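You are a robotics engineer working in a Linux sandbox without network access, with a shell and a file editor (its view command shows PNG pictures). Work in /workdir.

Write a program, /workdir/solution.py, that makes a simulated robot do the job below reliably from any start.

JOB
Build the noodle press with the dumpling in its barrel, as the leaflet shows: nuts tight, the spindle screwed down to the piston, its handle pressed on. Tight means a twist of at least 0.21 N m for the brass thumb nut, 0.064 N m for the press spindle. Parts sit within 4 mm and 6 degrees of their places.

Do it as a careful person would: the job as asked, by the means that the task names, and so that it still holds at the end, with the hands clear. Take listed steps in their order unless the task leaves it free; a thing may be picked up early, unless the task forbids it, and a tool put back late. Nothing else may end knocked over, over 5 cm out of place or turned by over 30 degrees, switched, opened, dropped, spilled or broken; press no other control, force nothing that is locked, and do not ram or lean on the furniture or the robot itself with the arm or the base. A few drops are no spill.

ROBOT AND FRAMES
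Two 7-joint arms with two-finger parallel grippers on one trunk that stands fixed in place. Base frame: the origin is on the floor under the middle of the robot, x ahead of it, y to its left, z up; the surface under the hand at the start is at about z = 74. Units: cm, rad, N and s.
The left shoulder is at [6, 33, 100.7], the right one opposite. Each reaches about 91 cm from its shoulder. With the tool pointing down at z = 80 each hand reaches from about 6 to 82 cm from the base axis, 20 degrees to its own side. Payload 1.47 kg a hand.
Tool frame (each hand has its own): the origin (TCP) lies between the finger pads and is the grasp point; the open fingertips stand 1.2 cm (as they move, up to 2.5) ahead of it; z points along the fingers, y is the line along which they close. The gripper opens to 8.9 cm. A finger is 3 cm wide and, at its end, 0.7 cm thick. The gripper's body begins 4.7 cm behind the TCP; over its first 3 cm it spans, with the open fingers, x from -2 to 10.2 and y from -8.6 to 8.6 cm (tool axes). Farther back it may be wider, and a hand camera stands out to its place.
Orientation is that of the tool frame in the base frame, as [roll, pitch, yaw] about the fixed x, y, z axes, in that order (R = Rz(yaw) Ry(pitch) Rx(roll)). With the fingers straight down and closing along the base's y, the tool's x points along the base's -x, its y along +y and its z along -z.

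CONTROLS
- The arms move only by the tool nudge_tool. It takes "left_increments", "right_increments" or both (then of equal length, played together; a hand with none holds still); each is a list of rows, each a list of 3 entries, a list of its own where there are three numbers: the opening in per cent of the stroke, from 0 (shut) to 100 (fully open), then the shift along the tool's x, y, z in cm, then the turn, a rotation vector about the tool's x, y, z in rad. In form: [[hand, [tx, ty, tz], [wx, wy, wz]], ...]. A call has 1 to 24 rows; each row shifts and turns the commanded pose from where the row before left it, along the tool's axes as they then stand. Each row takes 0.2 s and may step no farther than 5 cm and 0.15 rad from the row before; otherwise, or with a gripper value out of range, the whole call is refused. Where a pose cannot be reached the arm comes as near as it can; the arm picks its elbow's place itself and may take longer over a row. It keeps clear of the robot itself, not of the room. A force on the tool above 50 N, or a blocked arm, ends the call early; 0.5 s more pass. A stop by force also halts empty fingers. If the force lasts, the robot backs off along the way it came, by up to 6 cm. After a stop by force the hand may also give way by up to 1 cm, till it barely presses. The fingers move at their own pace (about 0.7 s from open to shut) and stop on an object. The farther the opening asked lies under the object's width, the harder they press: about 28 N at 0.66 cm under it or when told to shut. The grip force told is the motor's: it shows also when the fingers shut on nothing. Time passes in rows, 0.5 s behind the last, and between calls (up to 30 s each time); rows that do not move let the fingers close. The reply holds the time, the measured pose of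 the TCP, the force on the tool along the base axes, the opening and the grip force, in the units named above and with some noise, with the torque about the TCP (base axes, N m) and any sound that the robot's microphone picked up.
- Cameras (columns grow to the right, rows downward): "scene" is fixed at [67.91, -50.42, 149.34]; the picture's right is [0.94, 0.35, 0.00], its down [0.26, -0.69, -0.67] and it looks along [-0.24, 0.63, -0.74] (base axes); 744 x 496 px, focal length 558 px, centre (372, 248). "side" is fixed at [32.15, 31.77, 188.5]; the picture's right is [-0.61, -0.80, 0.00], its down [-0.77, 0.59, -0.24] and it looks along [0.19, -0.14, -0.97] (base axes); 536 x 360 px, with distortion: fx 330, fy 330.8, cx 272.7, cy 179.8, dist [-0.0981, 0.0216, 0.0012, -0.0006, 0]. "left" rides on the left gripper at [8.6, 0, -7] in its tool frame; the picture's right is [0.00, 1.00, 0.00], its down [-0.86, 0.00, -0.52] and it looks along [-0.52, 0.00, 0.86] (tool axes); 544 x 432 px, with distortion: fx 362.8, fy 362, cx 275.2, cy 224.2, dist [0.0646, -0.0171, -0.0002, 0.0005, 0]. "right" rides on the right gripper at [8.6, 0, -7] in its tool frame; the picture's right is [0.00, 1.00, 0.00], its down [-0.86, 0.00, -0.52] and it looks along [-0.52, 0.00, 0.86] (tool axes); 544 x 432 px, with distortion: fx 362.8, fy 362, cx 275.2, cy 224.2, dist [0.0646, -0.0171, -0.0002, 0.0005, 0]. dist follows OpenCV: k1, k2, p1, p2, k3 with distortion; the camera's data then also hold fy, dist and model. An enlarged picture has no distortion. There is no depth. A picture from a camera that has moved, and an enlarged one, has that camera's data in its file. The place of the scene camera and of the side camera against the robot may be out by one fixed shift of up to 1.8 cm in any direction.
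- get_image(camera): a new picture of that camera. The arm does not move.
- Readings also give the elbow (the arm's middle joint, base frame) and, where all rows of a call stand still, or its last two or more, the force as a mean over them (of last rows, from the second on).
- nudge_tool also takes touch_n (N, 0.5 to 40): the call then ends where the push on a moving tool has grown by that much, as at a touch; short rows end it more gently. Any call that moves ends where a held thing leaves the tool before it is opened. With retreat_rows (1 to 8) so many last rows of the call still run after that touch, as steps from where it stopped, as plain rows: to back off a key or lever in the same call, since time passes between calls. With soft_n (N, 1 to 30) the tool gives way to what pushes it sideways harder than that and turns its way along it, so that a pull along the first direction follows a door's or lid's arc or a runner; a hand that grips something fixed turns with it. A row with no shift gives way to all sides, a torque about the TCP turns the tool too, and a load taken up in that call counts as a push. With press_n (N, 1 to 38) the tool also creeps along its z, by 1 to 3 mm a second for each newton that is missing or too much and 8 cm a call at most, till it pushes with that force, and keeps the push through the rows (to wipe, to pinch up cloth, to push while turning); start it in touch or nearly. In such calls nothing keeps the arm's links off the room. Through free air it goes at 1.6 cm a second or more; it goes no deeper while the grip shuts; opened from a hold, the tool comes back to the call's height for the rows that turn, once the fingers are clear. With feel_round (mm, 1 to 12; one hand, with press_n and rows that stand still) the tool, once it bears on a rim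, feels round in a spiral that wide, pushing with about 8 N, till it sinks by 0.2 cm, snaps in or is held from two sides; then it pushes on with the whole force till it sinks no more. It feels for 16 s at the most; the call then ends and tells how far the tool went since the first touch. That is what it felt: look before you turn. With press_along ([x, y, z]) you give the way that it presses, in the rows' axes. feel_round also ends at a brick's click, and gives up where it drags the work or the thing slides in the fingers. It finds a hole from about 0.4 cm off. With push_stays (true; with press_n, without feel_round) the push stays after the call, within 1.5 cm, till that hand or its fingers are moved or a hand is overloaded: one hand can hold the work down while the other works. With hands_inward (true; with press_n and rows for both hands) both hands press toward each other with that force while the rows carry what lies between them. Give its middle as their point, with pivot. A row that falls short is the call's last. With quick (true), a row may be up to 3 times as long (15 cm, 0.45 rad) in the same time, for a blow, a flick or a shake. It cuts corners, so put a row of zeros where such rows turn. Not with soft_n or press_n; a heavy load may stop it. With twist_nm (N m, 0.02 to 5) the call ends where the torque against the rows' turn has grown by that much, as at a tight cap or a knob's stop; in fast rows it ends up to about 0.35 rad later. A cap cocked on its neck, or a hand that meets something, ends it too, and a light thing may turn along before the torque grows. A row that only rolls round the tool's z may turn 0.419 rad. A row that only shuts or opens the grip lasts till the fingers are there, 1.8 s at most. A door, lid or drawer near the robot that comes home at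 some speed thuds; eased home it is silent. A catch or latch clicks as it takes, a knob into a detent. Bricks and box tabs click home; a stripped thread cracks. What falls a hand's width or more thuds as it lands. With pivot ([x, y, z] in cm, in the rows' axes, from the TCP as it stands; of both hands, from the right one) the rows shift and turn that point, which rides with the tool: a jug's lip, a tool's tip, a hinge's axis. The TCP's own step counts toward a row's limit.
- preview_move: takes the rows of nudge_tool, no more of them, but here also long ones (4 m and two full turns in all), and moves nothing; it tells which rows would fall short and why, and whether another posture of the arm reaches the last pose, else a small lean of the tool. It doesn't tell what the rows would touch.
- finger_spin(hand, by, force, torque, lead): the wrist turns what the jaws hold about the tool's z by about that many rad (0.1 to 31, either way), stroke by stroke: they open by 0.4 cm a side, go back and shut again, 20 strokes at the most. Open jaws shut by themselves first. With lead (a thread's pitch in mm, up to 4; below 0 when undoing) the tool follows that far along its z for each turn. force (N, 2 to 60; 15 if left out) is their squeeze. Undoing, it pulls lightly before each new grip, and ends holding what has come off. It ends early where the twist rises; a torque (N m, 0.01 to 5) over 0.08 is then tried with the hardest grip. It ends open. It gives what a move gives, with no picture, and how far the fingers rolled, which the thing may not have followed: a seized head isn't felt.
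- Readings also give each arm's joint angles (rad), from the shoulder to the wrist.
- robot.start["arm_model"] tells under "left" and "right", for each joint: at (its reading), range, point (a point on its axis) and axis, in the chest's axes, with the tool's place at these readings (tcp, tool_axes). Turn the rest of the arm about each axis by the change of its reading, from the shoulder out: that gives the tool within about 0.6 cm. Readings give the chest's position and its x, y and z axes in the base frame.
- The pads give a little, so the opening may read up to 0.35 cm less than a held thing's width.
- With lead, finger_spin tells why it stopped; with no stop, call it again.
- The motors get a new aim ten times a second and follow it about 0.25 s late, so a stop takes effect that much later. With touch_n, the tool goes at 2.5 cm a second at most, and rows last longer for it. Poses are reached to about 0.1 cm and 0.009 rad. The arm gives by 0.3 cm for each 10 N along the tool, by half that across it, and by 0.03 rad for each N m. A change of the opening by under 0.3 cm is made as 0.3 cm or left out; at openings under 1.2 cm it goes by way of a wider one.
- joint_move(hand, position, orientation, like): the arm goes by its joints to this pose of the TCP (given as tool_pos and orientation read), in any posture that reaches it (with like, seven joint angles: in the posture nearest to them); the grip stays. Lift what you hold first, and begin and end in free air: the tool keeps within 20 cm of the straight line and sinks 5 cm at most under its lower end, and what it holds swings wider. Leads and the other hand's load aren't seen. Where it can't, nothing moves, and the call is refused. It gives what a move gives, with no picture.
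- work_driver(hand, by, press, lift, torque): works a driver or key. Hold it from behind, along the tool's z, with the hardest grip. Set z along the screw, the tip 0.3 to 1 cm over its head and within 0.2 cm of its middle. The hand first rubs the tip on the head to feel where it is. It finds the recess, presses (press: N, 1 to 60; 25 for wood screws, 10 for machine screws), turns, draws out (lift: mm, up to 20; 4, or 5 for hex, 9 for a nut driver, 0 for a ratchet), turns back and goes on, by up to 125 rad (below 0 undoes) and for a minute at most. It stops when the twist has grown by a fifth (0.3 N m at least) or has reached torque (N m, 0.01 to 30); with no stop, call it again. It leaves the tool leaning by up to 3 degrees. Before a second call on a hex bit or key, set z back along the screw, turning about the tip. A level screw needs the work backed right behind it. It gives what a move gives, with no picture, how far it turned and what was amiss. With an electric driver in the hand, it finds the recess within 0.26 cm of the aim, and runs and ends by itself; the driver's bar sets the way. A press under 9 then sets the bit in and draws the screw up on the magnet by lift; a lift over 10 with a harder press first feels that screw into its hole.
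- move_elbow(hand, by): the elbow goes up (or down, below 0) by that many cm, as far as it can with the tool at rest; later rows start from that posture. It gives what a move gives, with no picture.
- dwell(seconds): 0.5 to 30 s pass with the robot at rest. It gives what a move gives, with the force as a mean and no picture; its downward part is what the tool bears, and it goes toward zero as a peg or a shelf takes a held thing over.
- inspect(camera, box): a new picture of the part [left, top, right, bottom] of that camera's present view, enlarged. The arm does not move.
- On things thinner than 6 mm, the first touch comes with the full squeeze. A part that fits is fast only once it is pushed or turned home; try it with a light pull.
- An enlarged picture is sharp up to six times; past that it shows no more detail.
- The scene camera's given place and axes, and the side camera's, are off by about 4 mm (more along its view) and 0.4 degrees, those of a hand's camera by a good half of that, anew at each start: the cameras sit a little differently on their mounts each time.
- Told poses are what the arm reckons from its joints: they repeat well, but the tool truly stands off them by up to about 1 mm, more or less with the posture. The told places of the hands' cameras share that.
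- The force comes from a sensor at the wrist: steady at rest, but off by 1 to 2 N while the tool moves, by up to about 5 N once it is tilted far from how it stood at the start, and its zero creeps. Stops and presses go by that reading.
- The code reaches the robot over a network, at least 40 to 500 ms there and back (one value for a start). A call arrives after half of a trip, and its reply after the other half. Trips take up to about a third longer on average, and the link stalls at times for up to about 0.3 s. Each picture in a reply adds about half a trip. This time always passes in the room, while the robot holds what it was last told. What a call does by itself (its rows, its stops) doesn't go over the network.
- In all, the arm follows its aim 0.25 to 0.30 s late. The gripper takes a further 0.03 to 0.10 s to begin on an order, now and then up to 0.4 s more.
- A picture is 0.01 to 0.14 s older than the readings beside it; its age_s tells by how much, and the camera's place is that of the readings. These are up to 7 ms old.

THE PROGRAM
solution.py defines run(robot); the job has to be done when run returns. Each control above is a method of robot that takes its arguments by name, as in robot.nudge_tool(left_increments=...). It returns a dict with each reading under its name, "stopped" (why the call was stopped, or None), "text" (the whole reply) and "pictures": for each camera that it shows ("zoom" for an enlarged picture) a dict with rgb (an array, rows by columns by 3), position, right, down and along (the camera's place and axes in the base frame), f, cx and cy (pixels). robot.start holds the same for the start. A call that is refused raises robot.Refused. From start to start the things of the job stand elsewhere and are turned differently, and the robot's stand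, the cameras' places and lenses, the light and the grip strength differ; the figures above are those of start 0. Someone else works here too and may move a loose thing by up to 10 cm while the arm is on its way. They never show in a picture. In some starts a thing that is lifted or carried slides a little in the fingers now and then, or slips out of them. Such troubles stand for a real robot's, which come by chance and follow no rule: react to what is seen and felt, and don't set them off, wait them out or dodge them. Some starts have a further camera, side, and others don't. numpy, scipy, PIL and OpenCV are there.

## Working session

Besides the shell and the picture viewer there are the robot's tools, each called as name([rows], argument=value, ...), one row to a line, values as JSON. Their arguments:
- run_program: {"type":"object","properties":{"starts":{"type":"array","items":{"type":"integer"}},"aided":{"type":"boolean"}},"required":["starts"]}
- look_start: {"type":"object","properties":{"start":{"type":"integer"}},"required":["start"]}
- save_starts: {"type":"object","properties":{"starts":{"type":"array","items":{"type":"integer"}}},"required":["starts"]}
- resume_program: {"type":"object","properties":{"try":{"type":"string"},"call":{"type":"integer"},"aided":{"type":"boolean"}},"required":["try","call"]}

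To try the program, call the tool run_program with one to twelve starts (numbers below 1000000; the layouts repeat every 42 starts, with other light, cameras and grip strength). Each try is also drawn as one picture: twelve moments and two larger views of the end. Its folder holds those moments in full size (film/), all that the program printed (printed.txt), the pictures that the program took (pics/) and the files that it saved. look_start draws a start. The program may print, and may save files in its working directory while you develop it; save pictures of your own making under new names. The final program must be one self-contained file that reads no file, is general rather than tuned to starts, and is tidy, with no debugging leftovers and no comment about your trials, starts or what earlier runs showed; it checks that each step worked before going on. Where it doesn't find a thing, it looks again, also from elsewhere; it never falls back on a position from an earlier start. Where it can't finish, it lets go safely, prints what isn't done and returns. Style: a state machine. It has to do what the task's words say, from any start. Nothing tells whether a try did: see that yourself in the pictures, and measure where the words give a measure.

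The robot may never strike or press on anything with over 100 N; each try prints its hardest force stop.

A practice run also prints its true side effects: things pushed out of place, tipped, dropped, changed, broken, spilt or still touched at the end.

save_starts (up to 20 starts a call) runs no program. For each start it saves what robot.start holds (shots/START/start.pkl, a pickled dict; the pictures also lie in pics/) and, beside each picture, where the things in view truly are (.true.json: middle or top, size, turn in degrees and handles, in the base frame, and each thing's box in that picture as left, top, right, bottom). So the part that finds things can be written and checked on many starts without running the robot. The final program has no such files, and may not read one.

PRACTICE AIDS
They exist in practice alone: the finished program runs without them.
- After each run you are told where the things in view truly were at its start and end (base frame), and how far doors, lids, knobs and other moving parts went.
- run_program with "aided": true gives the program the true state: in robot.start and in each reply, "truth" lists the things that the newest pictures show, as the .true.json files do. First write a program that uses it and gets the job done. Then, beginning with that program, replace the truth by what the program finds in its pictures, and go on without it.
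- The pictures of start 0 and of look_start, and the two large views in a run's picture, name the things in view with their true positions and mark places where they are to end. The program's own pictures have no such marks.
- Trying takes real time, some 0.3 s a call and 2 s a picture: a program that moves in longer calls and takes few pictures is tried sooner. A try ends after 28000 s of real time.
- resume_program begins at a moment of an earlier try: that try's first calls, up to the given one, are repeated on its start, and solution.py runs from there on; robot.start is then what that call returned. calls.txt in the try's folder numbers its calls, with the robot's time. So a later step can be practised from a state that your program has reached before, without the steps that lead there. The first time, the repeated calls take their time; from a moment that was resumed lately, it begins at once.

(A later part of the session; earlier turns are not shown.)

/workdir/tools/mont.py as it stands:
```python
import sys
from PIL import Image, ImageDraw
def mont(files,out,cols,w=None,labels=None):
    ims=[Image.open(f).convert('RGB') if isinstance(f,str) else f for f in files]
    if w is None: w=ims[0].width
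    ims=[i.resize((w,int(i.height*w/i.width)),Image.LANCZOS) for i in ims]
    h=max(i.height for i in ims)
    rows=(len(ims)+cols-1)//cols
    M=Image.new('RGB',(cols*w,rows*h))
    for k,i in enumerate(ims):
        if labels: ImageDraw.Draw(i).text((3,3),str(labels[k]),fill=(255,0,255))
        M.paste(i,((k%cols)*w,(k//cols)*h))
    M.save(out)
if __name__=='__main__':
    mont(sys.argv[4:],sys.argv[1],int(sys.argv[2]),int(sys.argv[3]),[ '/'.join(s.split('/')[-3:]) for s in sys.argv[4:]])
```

```bash
cd /workdir && sed -n 330,600p src/f_job.py; cat dev/z_debug.py dev/x_drop.py; cat tools/ed.py tools/lg.sh
```

```text
        scene, part = self.scene, self.part
        self.let_go()
        part.pose = scene.place(self.step)
        if part.kind == "dumpling":
            part.pose.p[2] = scene.built("barrel")[0].pose.p[2]
        scene.loose.remove(part)
        scene.press.append(part)
        return State.CHECK

    def inspect_press(self, aims):
        """Views of the press from where the hand sees the most of some points."""
        arm, stations = self.arm, itertools.product((24, 32), (0, 15, 30, -15), (0, 40, -40, 80, -80, 120, -120))
        tools = [arm.viewpoint(aims.mean(0), turn, lean, distance) for distance, lean, turn in stations]
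        tools.sort(key=lambda tool: norm(tool.p - arm.pose.p) + 10 * abs(arm.turn(tool) - arm.turn(arm.pose)))
        return self.look_from(arm, lookout(arm, tools, aims, self.scene)) or [arm.look()]

    def is_snapped(self):
        return self.part.kind == "handle" and "snap" in self.link.heard

    def is_in_place(self, body, views):
        """Whether the views show a part upright in its place; a leg that they miss gets a second look."""
        found, others = Body(body.kind, body.pose), [other for other in self.scene.bodies if other is not body]
        if body.kind == "leg":
            seen = follow_leaning(views, found, others) or follow_leaning(
                self.look_round(self.arm, body.middle, [(50, 0, 38), (-50, 0, 38)]), found, others)
            return seen > 0 and found.pose.tilt < 0.04
        fit(views, [Group([found], [0.3, 0.3, 0.3, 0.04, 0.04, 0])], 0.5, others)
        if max(likeness([view], [found], others) or 0 for view in views) < 0.36:
            return False
        if body.kind == "dumpling" and not is_pale(views[1:], found, 20):
            return False
        off = found.middle - body.middle
        return self.is_snapped() or (norm(off[:2]) < 0.39 and abs(off[2]) < 0.55 and found.pose.tilt < 0.09)

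    def check(self):
        part, scene, legs = self.part, self.scene, self.scene.built("leg")
        crown = part.skin[part.shape.skin[:, 2] > part.shape.height - 0.1] + 0.1 * UP
        views = [self.arm.look(), *self.inspect_press(np.r_[crown, *[[leg.top + UP] * 4 for leg in legs]])]
        if not self.see_press(views):
            return State.FIND_PRESS
        for body in legs[::-1] if part.kind == "leg" else [part]:
            if not self.is_in_place(body, views):
                self.part = body
                scene.press.remove(body)
                scene.loose.append(body)
                raise Trouble("it is not in its place")
        if self.step.thread:
            return State.SCREW
        return State.PRESS if part.kind == "handle" and not self.is_snapped() else self.done()

    def done(self):
        self.todo.pop(0)
        self.failed = []
        return State.CHOOSE

    # ------------------------------------------------------------------------ making it fast

    def screw(self):
        part, step, thread = self.part, self.step, self.step.thread
        arm, run = plan_strokes(self.arms, step, part.pose, self.scene.obstacles(part))
        arm.grip(step.opening)
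        self.travel(arm, run[0].near(part.pose))
        if not self.see_press([arm.look()]):
            return State.FIND_PRESS
        self.come_in(run[0])
        home = self.scene.press[0].pose.p[2] + thread.home
        turned, stopped, tight = 0.0, False, False
        while not tight:
            if turned > 70:
                raise Trouble("it does not get tight")
            idle = arm.reading("ft_torque")[2]
            arm.grip(0)
            self.check_hold()
            before = arm.turn(arm.pose)
            if stopped:
                stopped, tight = False, self.withstands(idle + thread.tight + 0.07)
            else:
                stopped = self.stroke(run, part.pose.p[2] - home < 1.2 * thread.pitch)
            angle = before - arm.turn(arm.pose)
            turned += angle
            part.pose.p[2] = max(home, part.pose.p[2] - angle * thread.pitch / (2 * math.pi))
            if not tight:
                arm.grip(step.opening)
                self.swing_back(run)
        if part.pose.p[2] - home > 0.4 * (step.seat - thread.home):
            raise Trouble("it jams before it is down")
        self.let_go()
        part.pose.p[2] = home
        return self.done()

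    def stroke(self, run, slowly):
        """Turns the held part clockwise as far as the wrist goes; tells whether the twist stopped it."""
        arm, thread, span = self.arm, self.step.thread, rad(15) * (len(run) - 1)
        sink, twist = -(0.1 + span * thread.pitch / (4 * math.pi)) * UP, thread.tight + 0.13
        if run[0].lean:
            poses = [self.part.pose @ grasp.pose + sink for grasp in run]
            return arm.follow([pose for a, b in zip([arm.pose, *poses], poses) for pose in arm.between(a, b)],
                              twist_nm=twist)
        count = math.ceil(span / (0.13 if slowly else 0.3))
        arm.nudge([(sink @ arm.pose.R, STILL)])
        return arm.nudge([(STILL, span / count * UP)] * count, twist_nm=twist)

    def withstands(self, twist):
        """Turns the held part on by small steps; tells whether the twist, read at rest, gets that high."""
        arm, axis = self.arm, upright(self.part.pose.p)
        step = arm.pose.inverse() @ axis @ upright(yaw=-0.1) @ axis.inverse() @ arm.pose
        for _ in range(9):
            arm.nudge([(step.p, rotvec(step.R))])
            if arm.reading("ft_torque")[2] >= twist:
                return True
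        return False

    def swing_back(self, run):
        """Brings the open fingers back to the start of a stroke."""
        arm, poses = self.arm, [self.part.pose @ grasp.pose for grasp in reversed(run)]
        if run[0].lean:
            arm.move(*[pose for pose in poses[:-1] if arm.turn(pose) > arm.turn(arm.pose)], poses[-1])
        else:
            angle = arm.turn(poses[-1]) - arm.turn(arm.pose)
            count = max(1, math.ceil(angle / 0.4))
            arm.nudge([(STILL, -angle / count * UP)] * count)
            arm.follow([poses[-1]])

    def press(self):
        """Presses on the handle's hub with the shut fingers until it snaps on."""
        arm, tools = self.arm, [self.part.pose @ grasp.pose for grasp in grasps(self.step, (0, 10, -10, 20, -20))]
        tools = [Pose(self.part.top + 1.5 * UP - fingertip(0) * tool.R[:, 2], tool.R) for tool in tools]
        arm.grip(0)
        self.travel(arm, next((tool for tool, slack in zip(tools, arm.slack(tools)) if slack > 0), tools[0]))
        if arm.creep(-2.3 * UP, 6, 0.1):
            for force in (22, 30, 38):
                if not self.is_snapped():
                    arm.press_down(force)
        arm.move(arm.pose + 4 * UP)
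        arm.grip(self.step.opening)
        if not self.is_snapped():
            raise Trouble("it does not snap on")
        return State.CHECK

    # ----------------------------------------------------------------------------- trouble

    def recover(self):
        arm, part, step, scene = self.arm, self.part, self.step, self.scene
        over = arm.load and norm((part.pose.p - scene.place(step).p)[:2]) < 1.5
        if arm.load and self.is_held():
            if over and self.gap() < step.entry + 3:
                arm.move(arm.pose + (step.entry + 3.5 - self.gap()) * UP, step=0.8)
            if len(self.failed) > PATIENCE:
                return State.GIVE_UP
            if not step.probes and self.failed.count(self.plan) > 1:
                self.plan = Plan(arm, self.plan.take, self.plan.take, self.origin)
            return State.PUT_DOWN if self.plan.spot else State.GAUGE if step.probes and over else State.ALIGN
        if over:
            return State.RELEASE
        if arm.load:
            arm.load, part.pose = None, upright([*part.pose.p[:2], TRAY], part.pose.yaw)
        if clearance(scene.obstacles(), arm.pose, arm.width) < SAFE:
            self.let_go()
        if len(self.failed) > PATIENCE:
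            return State.GIVE_UP
        return State.CHECK if part in scene.press else State.SEARCH

    def search(self):
        """Looks closely at one hint after another, until the lost part shows clearly."""
        best = (FAINT, None)
        for spot in self.hints():
            best = max([best, *self.sightings(self.look_closely(spot), spot, 3)], key=first)
            if best[0] > CLEAR:
                break
        if not best[1]:
            raise Trouble("it is nowhere to be seen")
        self.part.pose = best[1].pose
        return State.CHOOSE

    def searcher(self, spot):
        """The arm that is nearest to a spot, with its fingers out of the picture."""
        arm = min(self.arms, key=lambda arm: norm(spot - arm.shoulder))
        arm.grip(STROKE)
        return arm

    def hints(self):
        """Spots where the lost part may be: round where it was last, then round the trays and the press."""
        part, scene, tried = self.part, self.scene, []
        for pose, span in [(part.pose, 16), *((each.pose, 26) for each in scene.trays + scene.press[:1])]:
            centre = np.array([*pose.p[:2], TRAY])
            views = self.look_round(self.searcher(centre), centre, [(70, 10, 42), (-70, 10, 42), (0, 30, 40)])
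            found = sorted(self.sightings(views, centre, span), key=first, reverse=True)
            spots = [body.middle for score, body in found if score > FAINT]
            if part.kind == "nut":
                spots[:0] = brassy_spots(views, centre, span, [body for body in scene.bodies if body is not part])
            fresh = (spot for spot in spots if all(norm(spot - other) > 2.5 for other in tried))
            for spot in itertools.islice(fresh, 3):
                tried.append(spot)
                yield spot

    def look_closely(self, spot):
        """Views of a spot from two sides, from as near as the part's size and the things round it allow."""
        arm, shape, views = self.searcher(spot), self.part.shape, []
        near, aims = 15 + max(2 * shape.radius, shape.height), spot + [polar(1, angle, 0.5) for angle in range(6)]
        for side in (1, -1):
            stations = itertools.product((0, 6, 14), (0, 15, 30, -15), (50, 20, 90, 130))
            tools = [arm.viewpoint(spot, side * turn, lean, near + more) for more, lean, turn in stations]
            views += self.look_from(arm, lookout(arm, tools, aims, self.scene))
        return views

    def sightings(self, views, centre, span):
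        """Where the lost part may be round centre, standing, lying, propped up or stuck: (likeness, body)."""
        part, scene = self.part, self.scene
        scene.loose.remove(part)
        found = [each for tilt in (0, *self.step.falls)
                 for each in self.candidates(views, part.kind, centre, (span, span), True, tilt)]
        for askew in [Body(part.kind, body.pose) for _, body in found]:
            found.append((follow_leaning(views, askew, scene.bodies) - 0.05, askew))
        found = [(score, body) for score, body in found if scene.is_free(body, -0.5 if score > 0.6 else -0.1)]
        stuck = Body(part.kind, part.pose)
        if (score := follow_leaning(views, stuck, scene.bodies)) > CLEAR:
            found.append((score, stuck))
        scene.loose.append(part)
        return found

    def find_press(self):
        scene = self.scene
        views = self.look_round(self.arm, scene.press[0].pose.p, [(0, 20, 48), (60, 10, 48), (-60, 10, 48)])
        for step, count in ((0.8, 15), (0.4, 3)):
            follow_sliding(views, scene.press, step, count, scene.loose)
        raise Trouble("the press has been moved" if self.see_press(views) else "the press is nowhere to be seen")

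    def gauge(self):
        arm, step, place = self.arm, self.step, self.scene.place(self.step)
        arm.hold = self.plan.take.pose.inverse()
        points, spots = self.scene.obstacles(arm.load), [place @ Pose(probe) for probe in step.probes]
        spot = max(spots, key=lambda spot: clearance(points, self.plan.tool(spot), arm.width))
        self.travel(arm, self.plan.tool(spot) + (step.entry + 3.5) * UP)
        if not arm.creep(-(step.entry + 4) * UP, 5, 0.12):
            raise Trouble("its lower end meets nothing")
        self.check_hold()
        arm.load.pose = arm.load.pose + (spot.p[2] - arm.load.pose.p[2]) * UP
        arm.take(arm.load)
        arm.move(arm.pose + (step.entry + 3.5) * UP)
        return State.ALIGN

    # ----------------------------------------------------------------------------- the end

    def finish(self):
        print("The noodle press is built.")
        for arm in self.arms:
            self.park(arm)
        return State.END

    def give_up(self):
        print("Not done:", ", ".join(step.kind for step in self.todo))
        arm = self.arm
        if arm and arm.load:
            with contextlib.suppress(Trouble):
                self.travel(arm, self.origin @ arm.hold.inverse() + 4.5 * UP)
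            arm.creep((TABLE - 0.5 - arm.load.pose.p[2]) * UP, 5, 0.2)
            self.let_go()
        for arm in self.arms:
            self.park(arm)
        return State.END


def run(robot):
    Job(robot).run()


# ======================= development wrapper =======================
import io, pickle, base64, time, traceback, zlib
np.set_printoptions(suppress=True, precision=2, linewidth=200)
_G = globals()
class _P(pickle.Pickler):
    def persistent_id(s, o):
        if isinstance(o, type) and _G.get(o.__name__) is o and o is not Rotation: return ('c', o.__name__)
        if isinstance(o, Link): return ('l', 0)
        if isinstance(o, np.ndarray) and o.size > 200000: return ('n', 0)
        if isinstance(o, Step): return ('s', o.kind)
def _dumps(o):
    b = io.BytesIO(); _P(b).dump(o); return b.getvalue()
def _loads(b, link):
    class U(pickle.Unpickler):
        def persistent_load(s, i): return _G[i[1]] if i[0] == 'c' else link if i[0] == 'l' else None if i[0] == 'n' else STEPS[i[1]]
    return U(io.BytesIO(b)).load()
_D = dict(n=0, job=None, state=None, snaps=[], looks=[], log=None, pics=0, truth=[])
def _log(*a):
    if _D['log'] is None: _D['log'] = open('log.txt', 'w')
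    print(*a, file=_D['log'], flush=True)
_call0 = Link.call
def _call(self, control, **k):
    try: r = _call0(self, control, **k)
    finally: _D['n'] += 1
    hand = k.get('hand') or k.get('camera') or ('left' if 'left_increments' in k else 'right' if 'right_increments' in k else (_D['job'].arm.hand if _D['job'].arm else 'left'))
    opts = {a: (np.round(b, 2).tolist() if not isinstance(b, (str, bool)) else b) for a, b in k.items() if 'incre' not in a and a not in ('hand', 'camera', 'press_along', 'like', 'orientation', 'position')}
    rows = k.get(hand + '_increments')
    extra = [l for l in r['text'].split('\n') if not l.startswith(('clock', 'left_', 'right_', 'chest', 'left joints', 'right joints', 'picture'))]
    if hand in ('left', 'right'):
        g = lambda n: np.array(r[f'{hand}_{n}'])
        _log(f"   #{_D['n']} [{r['clock']:.1f}] {hand[0].upper()} {control[:5]} {len(rows) if rows else ''} {opts or ''} p{g('tool_pos')} f{g('ft_force')} t{g('ft_torque')} w{g('width')} g{g('gripper_force')} q{g('joint angles')[[2,3,6]]}", ' | '.join(extra)[:200] if control != 'get_image' else '')
    if control == 'get_image': _D['pics'] += 1; _D['truth'] = r.get('truth', [])
    return r
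Link.call = _call
_look0 = Arm.look
def _look(self):
    v = _look0(self); job = _D['job']
    _D['looks'].append(dict(n=_D['n'], pic=_D['pics'], hand=self.hand, state=_D['state'].name, job=zlib.compress(_dumps(job)), p=self.pose.p, R=self.pose.R, width=self.width, truth=_D['truth']))
    if job.todo and _D['state'].name != 'SURVEY':
        for t in _D['truth']:
            if t['name'].endswith(job.step.kind) and job.part and norm(np.array(t['centre']) - job.part.middle) < 6:
                _log('      TRUE', t['name'], t['centre'], t['yaw'], t['tilt'], t['foot_top_z'])
    return v
Arm.look = _look
_fit0 = fit
def fit(views, groups, reach, others=(), mount_play=np.zeros(6)):
    before = [g.bodies[0].pose for g in groups]
    x = _fit0(views, groups, reach, others, mount_play)
    if _D['state'].name not in ('SURVEY', 'SEARCH') and not _D.get('quiet'):
        for g, b in zip(groups, before):
            o = g.bodies[0]; l = likeness(views, g.bodies, others)
            _log(f"      fit {o.kind}{'+' if len(g.bodies) > 1 else ''} d{o.pose.p - b.p} r{rotvec(o.pose.R @ b.R.T) * 57.3} -> {o.pose.p} top {o.top} yaw {o.pose.yaw * 57.3:.1f} like {l if l is None else round(l, 2)}")
    return x
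_track0 = track
def track(views, bodies, *a):
    b = bodies[0].pose; _D['quiet'] = True
    l = _track0(views, bodies, *a); _D['quiet'] = False; o = bodies[0]
    _log(f"      track {o.kind}{'+' if len(bodies) > 1 else ''} d{o.pose.p - b.p} r{rotvec(o.pose.R @ b.R.T) * 57.3} -> {o.pose.p} yaw {o.pose.yaw * 57.3:.1f} like {l:.2f}")
    if norm(o.pose.p - b.p) > 0.5: _log(f"  jump {o.kind} {o.pose.p - b.p} in {_D['state'].name} (call {_D['n']})")
    return l
_enter0 = Job.enter
def _save():
    pickle.dump(dict(snaps=_D['snaps'], looks=_D['looks']), open('state.pkl', 'wb'))
def _enter(self, state):
    _D['state'] = state
    _D['snaps'].append((_D['n'], state.name, self.todo[0].kind if self.todo else '', zlib.compress(_dumps(self))))
    if STOP and state.name == STOP[0] and len(self.todo) <= STOP[1] and 'experiment' in _G: experiment(self); return State.END
    if STOP and state.name == STOP[0] and len(self.todo) <= STOP[1]: return State.FINISH if STOP[0] != 'FINISH' else State.END
    p = self.plan
    _log(f"{state.name} {self.todo[0].kind if self.todo else ''} call {_D['n']} t {self.link.reply['clock']:.0f}", f"{p.arm.hand} lean {p.take.lean} facing {p.take.facing*57.3:.0f}->{p.put.facing*57.3:.0f} {'relay' if p.spot else ''}" if state.name == 'REACH' else '')
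    try:
        nxt = _enter0(self, state)
    except Trouble as e:
        _log('TROUBLE', e); print(f"  (call {_D['n']}, {state.name})"); _D['troubles'] = _D.get('troubles', 0) + 1
        if _D['troubles'] > MAXTROUBLE: return State.END
        raise
    finally:
        _save()
    if state.name == 'SURVEY':
        _log('mounts', [a.mount.round(3).tolist() for a in self.arms])
        for b in self.scene.loose + self.scene.press: _log('   ', b.kind, b.pose.p, round(b.pose.yaw * 57.3, 1))
    if state.name == 'SEAT':
        _log(f'      gap {self.gap():.2f}')
        if _D['n'] - _D['snaps'][-1][0] > 5: print(f"  long seat {self.step.kind} (call {_D['n']})")
    return nxt
Job.enter = _enter
def run(robot):
    try:
        if RESUME:
            link = Link(robot); n, state, blob = RESUME
            job = _loads(zlib.decompress(base64.b64decode(blob)), link); _D['n'] = n; _D['job'] = job; _D['state'] = State[state]
            if 'experiment' in _G: return experiment(job)
            job.run(State[state])
        else:
            _D['job'] = job = Job(robot); job.run()
        print('clock', job.link.reply['clock'], 'calls', _D['n'], 'left to do', len(job.todo))
    except Exception:
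        print(traceback.format_exc()); _log(traceback.format_exc())

# drop injection
PATIENCE = 4
_X = dict(rng=None, seen=set(), armed=None)
_CH = dict(dish=0.5, plate=0.5, cup=0.6, dumpling=0.7, piston=0.8, yoke=0.5, nut=0.7, handle=1.0)
_route0 = route
_travel0 = Job.travel
def _travel(self, arm, goal, **options):
    if _X['rng'] is None: _X['rng'] = np.random.default_rng(int(abs(self.link.robot.start['right_tool_pos'][0]) * 1000 + self.link.reply['clock'] * 10))
    rng, key = _X['rng'], len(self.todo)
    if _D['state'] is State.ALIGN and arm.load and key not in _X['seen']:
        _X['seen'].add(key)
        if rng.random() < _CH.get(self.step.kind, 0):
            way = route(arm, goal, self.scene); stops = [arm.pose, *way]
            poses = [p for a, b in zip(stops, way) for p in arm.between(a, b, 4.0)]
            k = int(rng.integers(0, max(1, int(len(poses) * 0.85))))
            steps = [a.inverse() @ b for a, b in zip([arm.pose, *poses], poses)]
            rows = [[100 * (arm.asked if i < k else min(STROKE, arm.width + 1.0)) / STROKE, s.p.tolist(), rotvec(s.R).tolist()] for i, s in enumerate(steps[:k + 3])]
            while rows:
                n = len(rows) - 20 if len(rows) > 24 else 24
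                arm.call('nudge_tool', **{arm.hand + '_increments': rows[:n]}); rows = rows[n:]
            arm.grip(0)
            self.link.call('get_image', camera='scene')
            at = (poses[min(k + 1, len(poses) - 1)] @ arm.hold).p
            T = [(t['centre'], t.get('tilt')) for t in self.link.reply.get('truth', []) if t['name'].endswith(self.step.kind)]
            print(f"DROP {self.step.kind} call {_D['n']} from {at.round(0)} press {self.scene.press[0].pose.p[:2].round(0)} -> {T}")
            raise Trouble('dropped')
    return _travel0(self, arm, goal, **options)
Job.travel = _travel
_screw0 = Job.screw
Job.screw = lambda self: self.done() if self.step.kind == 'nut' else _screw0(self)
_give0 = Job.give_up
def _give(self):
    print('GAVE UP', self.step.kind)
    if self.step.kind in ('dish', 'dumpling', 'nut') and not self.arm.load and self.part in self.scene.loose:
        self.scene.loose.remove(self.part); self.scene.holders.append(self.part); return self.done()
    return _give0(self)
Job.give_up = _give
_search0 = Job.search
def _search(self):
    r = _search0(self); print(f"   found {self.part.middle.round(1)} tilt {self.part.pose.tilt * 57.3:.0f} (call {_D['n']})"); return r
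Job.search = _search
s=path=None
def edit(p):
    global s,path
    if path: save()
    path='/workdir/src/'+p; s=open(path).read()
def save(): open(path,'w').write(s)
def rep(a,b):
    global s
    assert s.count(a)==1,(s.count(a),a)
    s=s.replace(a,b)
def between(a,b,new):
    global s
    assert s.count(a)==1,(s.count(a),a)
    i=s.index(a); j=s.index(b,i); s=s[:i]+new+s[j:]
#!/bin/bash
# lg.sh RUN FROMCALL TOCALL
awk -v a=${2:-0} -v b=${3:-99999} '/^   #[0-9]+/{n=substr($1,2)+0} n>=a&&n<=b' /workdir/runs/$1/log.txt | sed -e "s/; the commanded pose now lies on the row's line, as far along as the tool got//" -e 's/the force on the tool changed by as much as was asked/TOUCH/' -e 's/; the commanded pose is now the measured one//' -e 's/  */ /g' -e 's/\[ /[/g' -e 's/ \]/]/g' -e 's/(\(left\|right\) hand)//' -e "s/'//g"| grep -v "get_i"
```

```bash
cd /workdir && cat tools/vis.py tools/build.py; ls runs | tail -30; df -h /workdir | tail -1
```

```text
import sys,json,glob,os,time,importlib.util,pickle
import numpy as np,cv2
from PIL import Image
sys.path.insert(0,'/workdir/tools')
src=''.join(open(f).read() for f in sorted(glob.glob('/workdir/src/[a-y]_*.py')))
open('/tmp/sol_mod.py','w').write(src)
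sys.path.insert(0,'/tmp')
from sol_mod import *
import sol_mod as S
from mont import mont
np.set_printoptions(suppress=True,precision=3,linewidth=200)
CAMR=np.array([[0,1,0],[-0.8564,0,-0.5163],[-0.5163,0,0.8564]]).T
def pic(f):
    c=json.load(open(f.replace('.png','.json'))); c['rgb']=np.array(Image.open(f).convert('RGB')); return c
def toolof(c):
    R=np.array([c['right'],c['down'],c['along']]).T@CAMR.T
    R=Rotation.from_matrix(R).as_matrix()
    return Pose(np.array(c['position'])-R@CAMERA,R)
def load(f,width=8.89,mount=np.zeros(6),tool=None):
    c=pic(f)
    if tool is None and ('left' in os.path.basename(f) or 'right' in os.path.basename(f)): tool=toolof(c)
    v=View(c,tool,width,mount); v.name=f; return v
def draw(view,bodies,others=(),k=2,crop=None,spacing=0.25,out=700):
    im=np.clip(view.rgb,0,255).astype(np.uint8)
    P,T=outline(bodies,view,others); s=view.shows(P); uv=view.project(P)[0]
    if crop is None: lo=np.zeros(2); sz=view.size.astype(float)
    else:
        u=uv[s] if s.any() else uv
        c=(u.min(0)+u.max(0))/2; h=(u.max(0)-u.min(0)).max()/2*1.12+6; lo=c-h; sz=np.array([2*h,2*h]); k=out/(2*h)
    M=np.array([[k,0,-lo[0]*k],[0,k,-lo[1]*k]])
    im=cv2.warpAffine(im,M,(int(sz[0]*k),int(sz[1]*k)),flags=cv2.INTER_CUBIC)
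    for p,ok in zip(uv,s):
        q=((p-lo)*k*16).astype(int)
        if np.abs(q).max()<1e6: cv2.circle(im,tuple(map(int,q)),20,(255,0,0) if ok else (0,255,255),-1,cv2.LINE_AA,4)
    return Image.fromarray(im)
def truth_bodies(start):
    T={}
    for f in glob.glob(f'/workdir/shots/{start%42}/pics/*.true.json'):
        for t in json.load(open(f))['things']: T[tuple(t['centre'])]=t
    return [body_of(t) for t in T.values()]
def body_of(t):
    kind=t['name'].split()[-1]; yaw=rad(t['yaw']+90); c=np.array(t['centre']); c[2]=t['foot_top_z'][0]
    if kind in('plate','yoke'): c-=polar(1.8,yaw)
    return Body(kind,upright(c,yaw))
def world(start):
    B=truth_bodies(start); get=lambda k:sorted([b for b in B if b.kind==k],key=lambda b:-b.pose.p[1])
    n=get('nut'); l=get('leg')
    if len(n)<3: B.append(Body('nut',upright(2*n[1].pose.p-n[0].pose.p)))
    if not get('spindle'): B.append(Body('spindle',upright(l[2].pose.p+(l[2].pose.p-l[1].pose.p)*9.5/7.5)))
    B.append(Body('handle',get('cup')[0].pose@Pose([8.3,3,0])))
    return B
def survey_views(run):
    Rf=sorted(glob.glob(f'/workdir/runs/{run}/pics/*right.png')); Lf=sorted(glob.glob(f'/workdir/runs/{run}/pics/*left.png'))
    if len(Lf)>15: Lf=[Lf[0]]+Lf[2:]
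    return [load(f) for f in Lf],[load(f) for f in Rf]
MP=np.array([.3,.3,.3,.006,.006,.006])
def calibrated(run):
    B=world(int(run.split('start')[1])); L,R=survey_views(run)
    B[-1]=search(L[3:5]+L[9:10],'handle',Pose(),B[-1].pose.p,(4,4),2)[0][1]
    G=lambda:[Group([b],[.1,.1,0,0,0,0.02*bool(b.shape.period)] if b.kind!='handle' else [1,1,0,0,0,.05]) for b in B]
    ml=fit(L,G(),0.6,mount_play=MP); mr=fit(R,G(),0.6,mount_play=MP)
    fit(L+R,G(),0.3)
    return B,L,R,ml,mr
import io,zlib
class _L: pass
def unpick(b,link=None):
    class U(pickle.Unpickler):
        def persistent_load(s,i): return getattr(S,i[1]) if i[0]=='c' else link if i[0]=='l' else None if i[0]=='n' else STEPS[i[1]]
    return U(io.BytesIO(zlib.decompress(b))).load()
def looks(run):
    d=f'/workdir/runs/{run}'; out={}
    L=pickle.load(open(d+'/state.pkl','rb'))['looks']
    F=sorted([f for f in glob.glob(d+'/pics/*.png') if not os.path.basename(f).startswith('000')],key=lambda f:int(os.path.basename(f).split('_')[0]))
    for l in L:
        best=[f for f in F if f.endswith(l['hand']+'.png')]
        if 'pos' not in globals().setdefault('_POS',{}).get(d,{}):
            _POS[d]={'pos':{f:np.array(json.load(open(f.replace('.png','.json')))['position']) for f in F}}
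        cam=l['p']+l['R']@CAMERA
        k=l['pic']-1+len(F)-L[-1]['pic']
        l['file']=min(best,key=lambda f:norm(_POS[d]['pos'][f]-cam)+0.02*abs(F.index(f)-k)); out[l['n']]=l
    return out
def getlook(l,mount=None):
    link=_L(); job=unpick(l['job'],link); arm=[a for a in job.arms if a.hand==l['hand']][0]
    link.reply={l['hand']+'_tool_pos':l['p'],l['hand']+'_orientation':Rotation.from_matrix(l['R']).as_euler('xyz'),l['hand']+'_width':l['width']}
    v=View(pic(l['file']),Pose(l['p'],l['R']),l['width'],arm.mount if mount is None else mount); v.name=l['file']
    return job,arm,v
def bright(im,g=0.55): return Image.fromarray((255*(np.array(im)/255.)**g).astype(np.uint8))
def sheet(ims,cols,out):
    w=max(i.width for i in ims); h=max(i.height for i in ims); rows=-(-len(ims)//cols); M=Image.new('RGB',(w*cols,h*rows))
    for k,i in enumerate(ims): M.paste(i,(k%cols*w,k//cols*h))
    M.save(out)
"""build.py [final] [resume=RUN:CALL[:STATE]] [stop=STATE:N] [max=N] [exp=FILE]"""
import sys,glob,pickle,base64
a=dict(x.split('=') if '=' in x else (x,1) for x in sys.argv[1:])
s=''.join(open(f).read() for f in sorted(glob.glob('/workdir/src/[a-y]_*.py')))
if 'final' not in a:
    res=None
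    if 'resume' in a:
        run,call,*st=a['resume'].split(':'); d=f'/workdir/runs/{run}'
        sn=[x for x in pickle.load(open(d+'/state.pkl','rb'))['snaps'] if x[0]==int(call) and (not st or x[1]==st[0])][0]
        res=(sn[0],sn[1],base64.b64encode(sn[3]).decode()); print('resume',d,sn[:3])
    stop=(a['stop'].split(':')[0],int(a['stop'].split(':')[1])) if 'stop' in a else None
    s+=f"\nRESUME={res!r}\nSTOP={stop!r}\nMAXTROUBLE={int(a.get('max',99))}\n"+open('/workdir/dev/z_debug.py').read()
    if 'exp' in a: s+=open(a['exp']).read()
open('/workdir/solution.py','w').write(s); compile(s,'s','exec'); print(len(s.split('\n')),'lines')
045_start26
045_start27
045_start33
045_start7
046_start21
047_start84
047_start85
047_start86
047_start87
047_start88
047_start89
047_start90
047_start91
047_start92
047_start93
047_start94
047_start95
048_start84
049_start84
050_start84
051_start0
051_start1
051_start2
051_start3
051_start4
051_start5
051_start6
051_start7
051_start8
051_start9
/dev/vda        252G  3.0G   79G   4% /
```

```bash
cd /workdir && for s in 1 4 7; do echo "== $s"; cat runs/051_start$s/printed.txt | cut -c1-220; done
```

```text
== 1
DROP plate call 125 from [47. 42. 86.] press [56. 10.] -> [([47.9, 47.1, 74.8], 0)]
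  (call 125, ALIGN)
plate: dropped
   found [46.1 47.1 74.8] tilt 0 (call 137)
  (call 218, CHECK)
dumpling: it is not in its place
   found [56.5 10.1 84.9] tilt 1 (call 231)
  (call 231, CHOOSE)
dumpling: no hand can bring the dumpling to the press
   found [56.5 10.1 84.8] tilt 0 (call 243)
  (call 243, CHOOSE)
dumpling: no hand can bring the dumpling to the press
   found [56.5 10.  84.9] tilt 0 (call 255)
  (call 255, CHOOSE)
dumpling: no hand can bring the dumpling to the press
   found [56.4 10.1 84.7] tilt 0 (call 267)
  (call 267, CHOOSE)
dumpling: no hand can bring the dumpling to the press
GAVE UP dumpling
DROP piston call 282 from [45. -8. 85.] press [56. 10.] -> [([46.7, -12.9, 77.0], 0)]
  (call 282, ALIGN)
piston: dropped
   found [ 46.7 -13.   77. ] tilt 0 (call 296)
DROP yoke call 395 from [60. 45. 83.] press [56. 10.] -> [([62.4, 50.5, 75.4], 0)]
  (call 395, ALIGN)
yoke: dropped
   found [60.6 50.5 75.4] tilt 0 (call 407)
DROP nut call 456 from [45. -9. 87.] press [56. 10.] -> [([63.4, 10.0, 95.7], 0), ([43.3, -14.1, 75.1], 0)]
  (call 456, ALIGN)
nut: dropped
   found [ 43.2 -14.2  75.1] tilt 0 (call 469)
DROP handle call 585 from [63. 26. 91.] press [56. 10.] -> []
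  (call 585, ALIGN)
handle: dropped
   found [64.4 27.8 75.6] tilt 0 (call 600)
  long seat handle (call 619)
The noodle press is built.
clock 1448.0 calls 624 left to do 0
== 4
  (call 35, GRASP)
dish: it is not in the fingers
   found [41.3 45.9 75.3] tilt 0 (call 47)
  (call 82, ALIGN)
leg: the left hand fell short: stopped in row 17 (left hand): the force on the tool changed by as much as was asked; the commanded pose now lies on the row's line, as far along as the tool got
  (call 108, SEAT)
leg: it does not go in
  (call 134, SEAT)
leg: it does not go in
  (call 160, SEAT)
leg: it does not go in
  (call 186, SEAT)
leg: it does not go in
GAVE UP leg
Not done: leg, leg, leg, plate, cup, barrel, dumpling, piston, sleeve, sleeve, sleeve, yoke, nut, nut, nut, spindle, handle
clock 450.1 calls 191 left to do 17
== 7
DROP dish call 38 from [48. 20. 82.] press [51. 20.] -> [([39.9, 23.8, 75.7], 12)]
  (call 38, ALIGN)
dish: dropped
   found [39.9 23.7 75.7] tilt 12 (call 50)
DROP cup call 168 from [38. 30. 99.] press [51. 20.] -> [([40.5, 31.1, 76.2], 20)]
  (call 168, ALIGN)
cup: dropped
   found [40.5 31.  76.1] tilt 20 (call 181)
DROP dumpling call 232 from [ 41. -15.  85.] press [51. 20.] -> [([39.4, -20.2, 76.1], 0)]
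  (call 232, ALIGN)
dumpling: dropped
   found [ 39.4 -20.1  76.1] tilt 0 (call 246)
  (call 308, SEAT)
sleeve: it does not come to rest in its place
  (call 320, SEAT)
sleeve: it does not come to rest in its place
  (call 322, PUT_DOWN)
sleeve: the left hand fell short: stopped in row 5 (left hand): the held thing left the tool; the commanded pose is now the measured one
   found [74.8 31.3 79.5] tilt 19 (call 384)
  (call 384, CHOOSE)
sleeve: no hand can bring the sleeve to the press
  (call 447, SEARCH)
sleeve: it is nowhere to be seen
GAVE UP sleeve
Not done: sleeve, sleeve, sleeve, yoke, nut, nut, nut, spindle, handle
clock 926.0 calls 448 left to do 9
```

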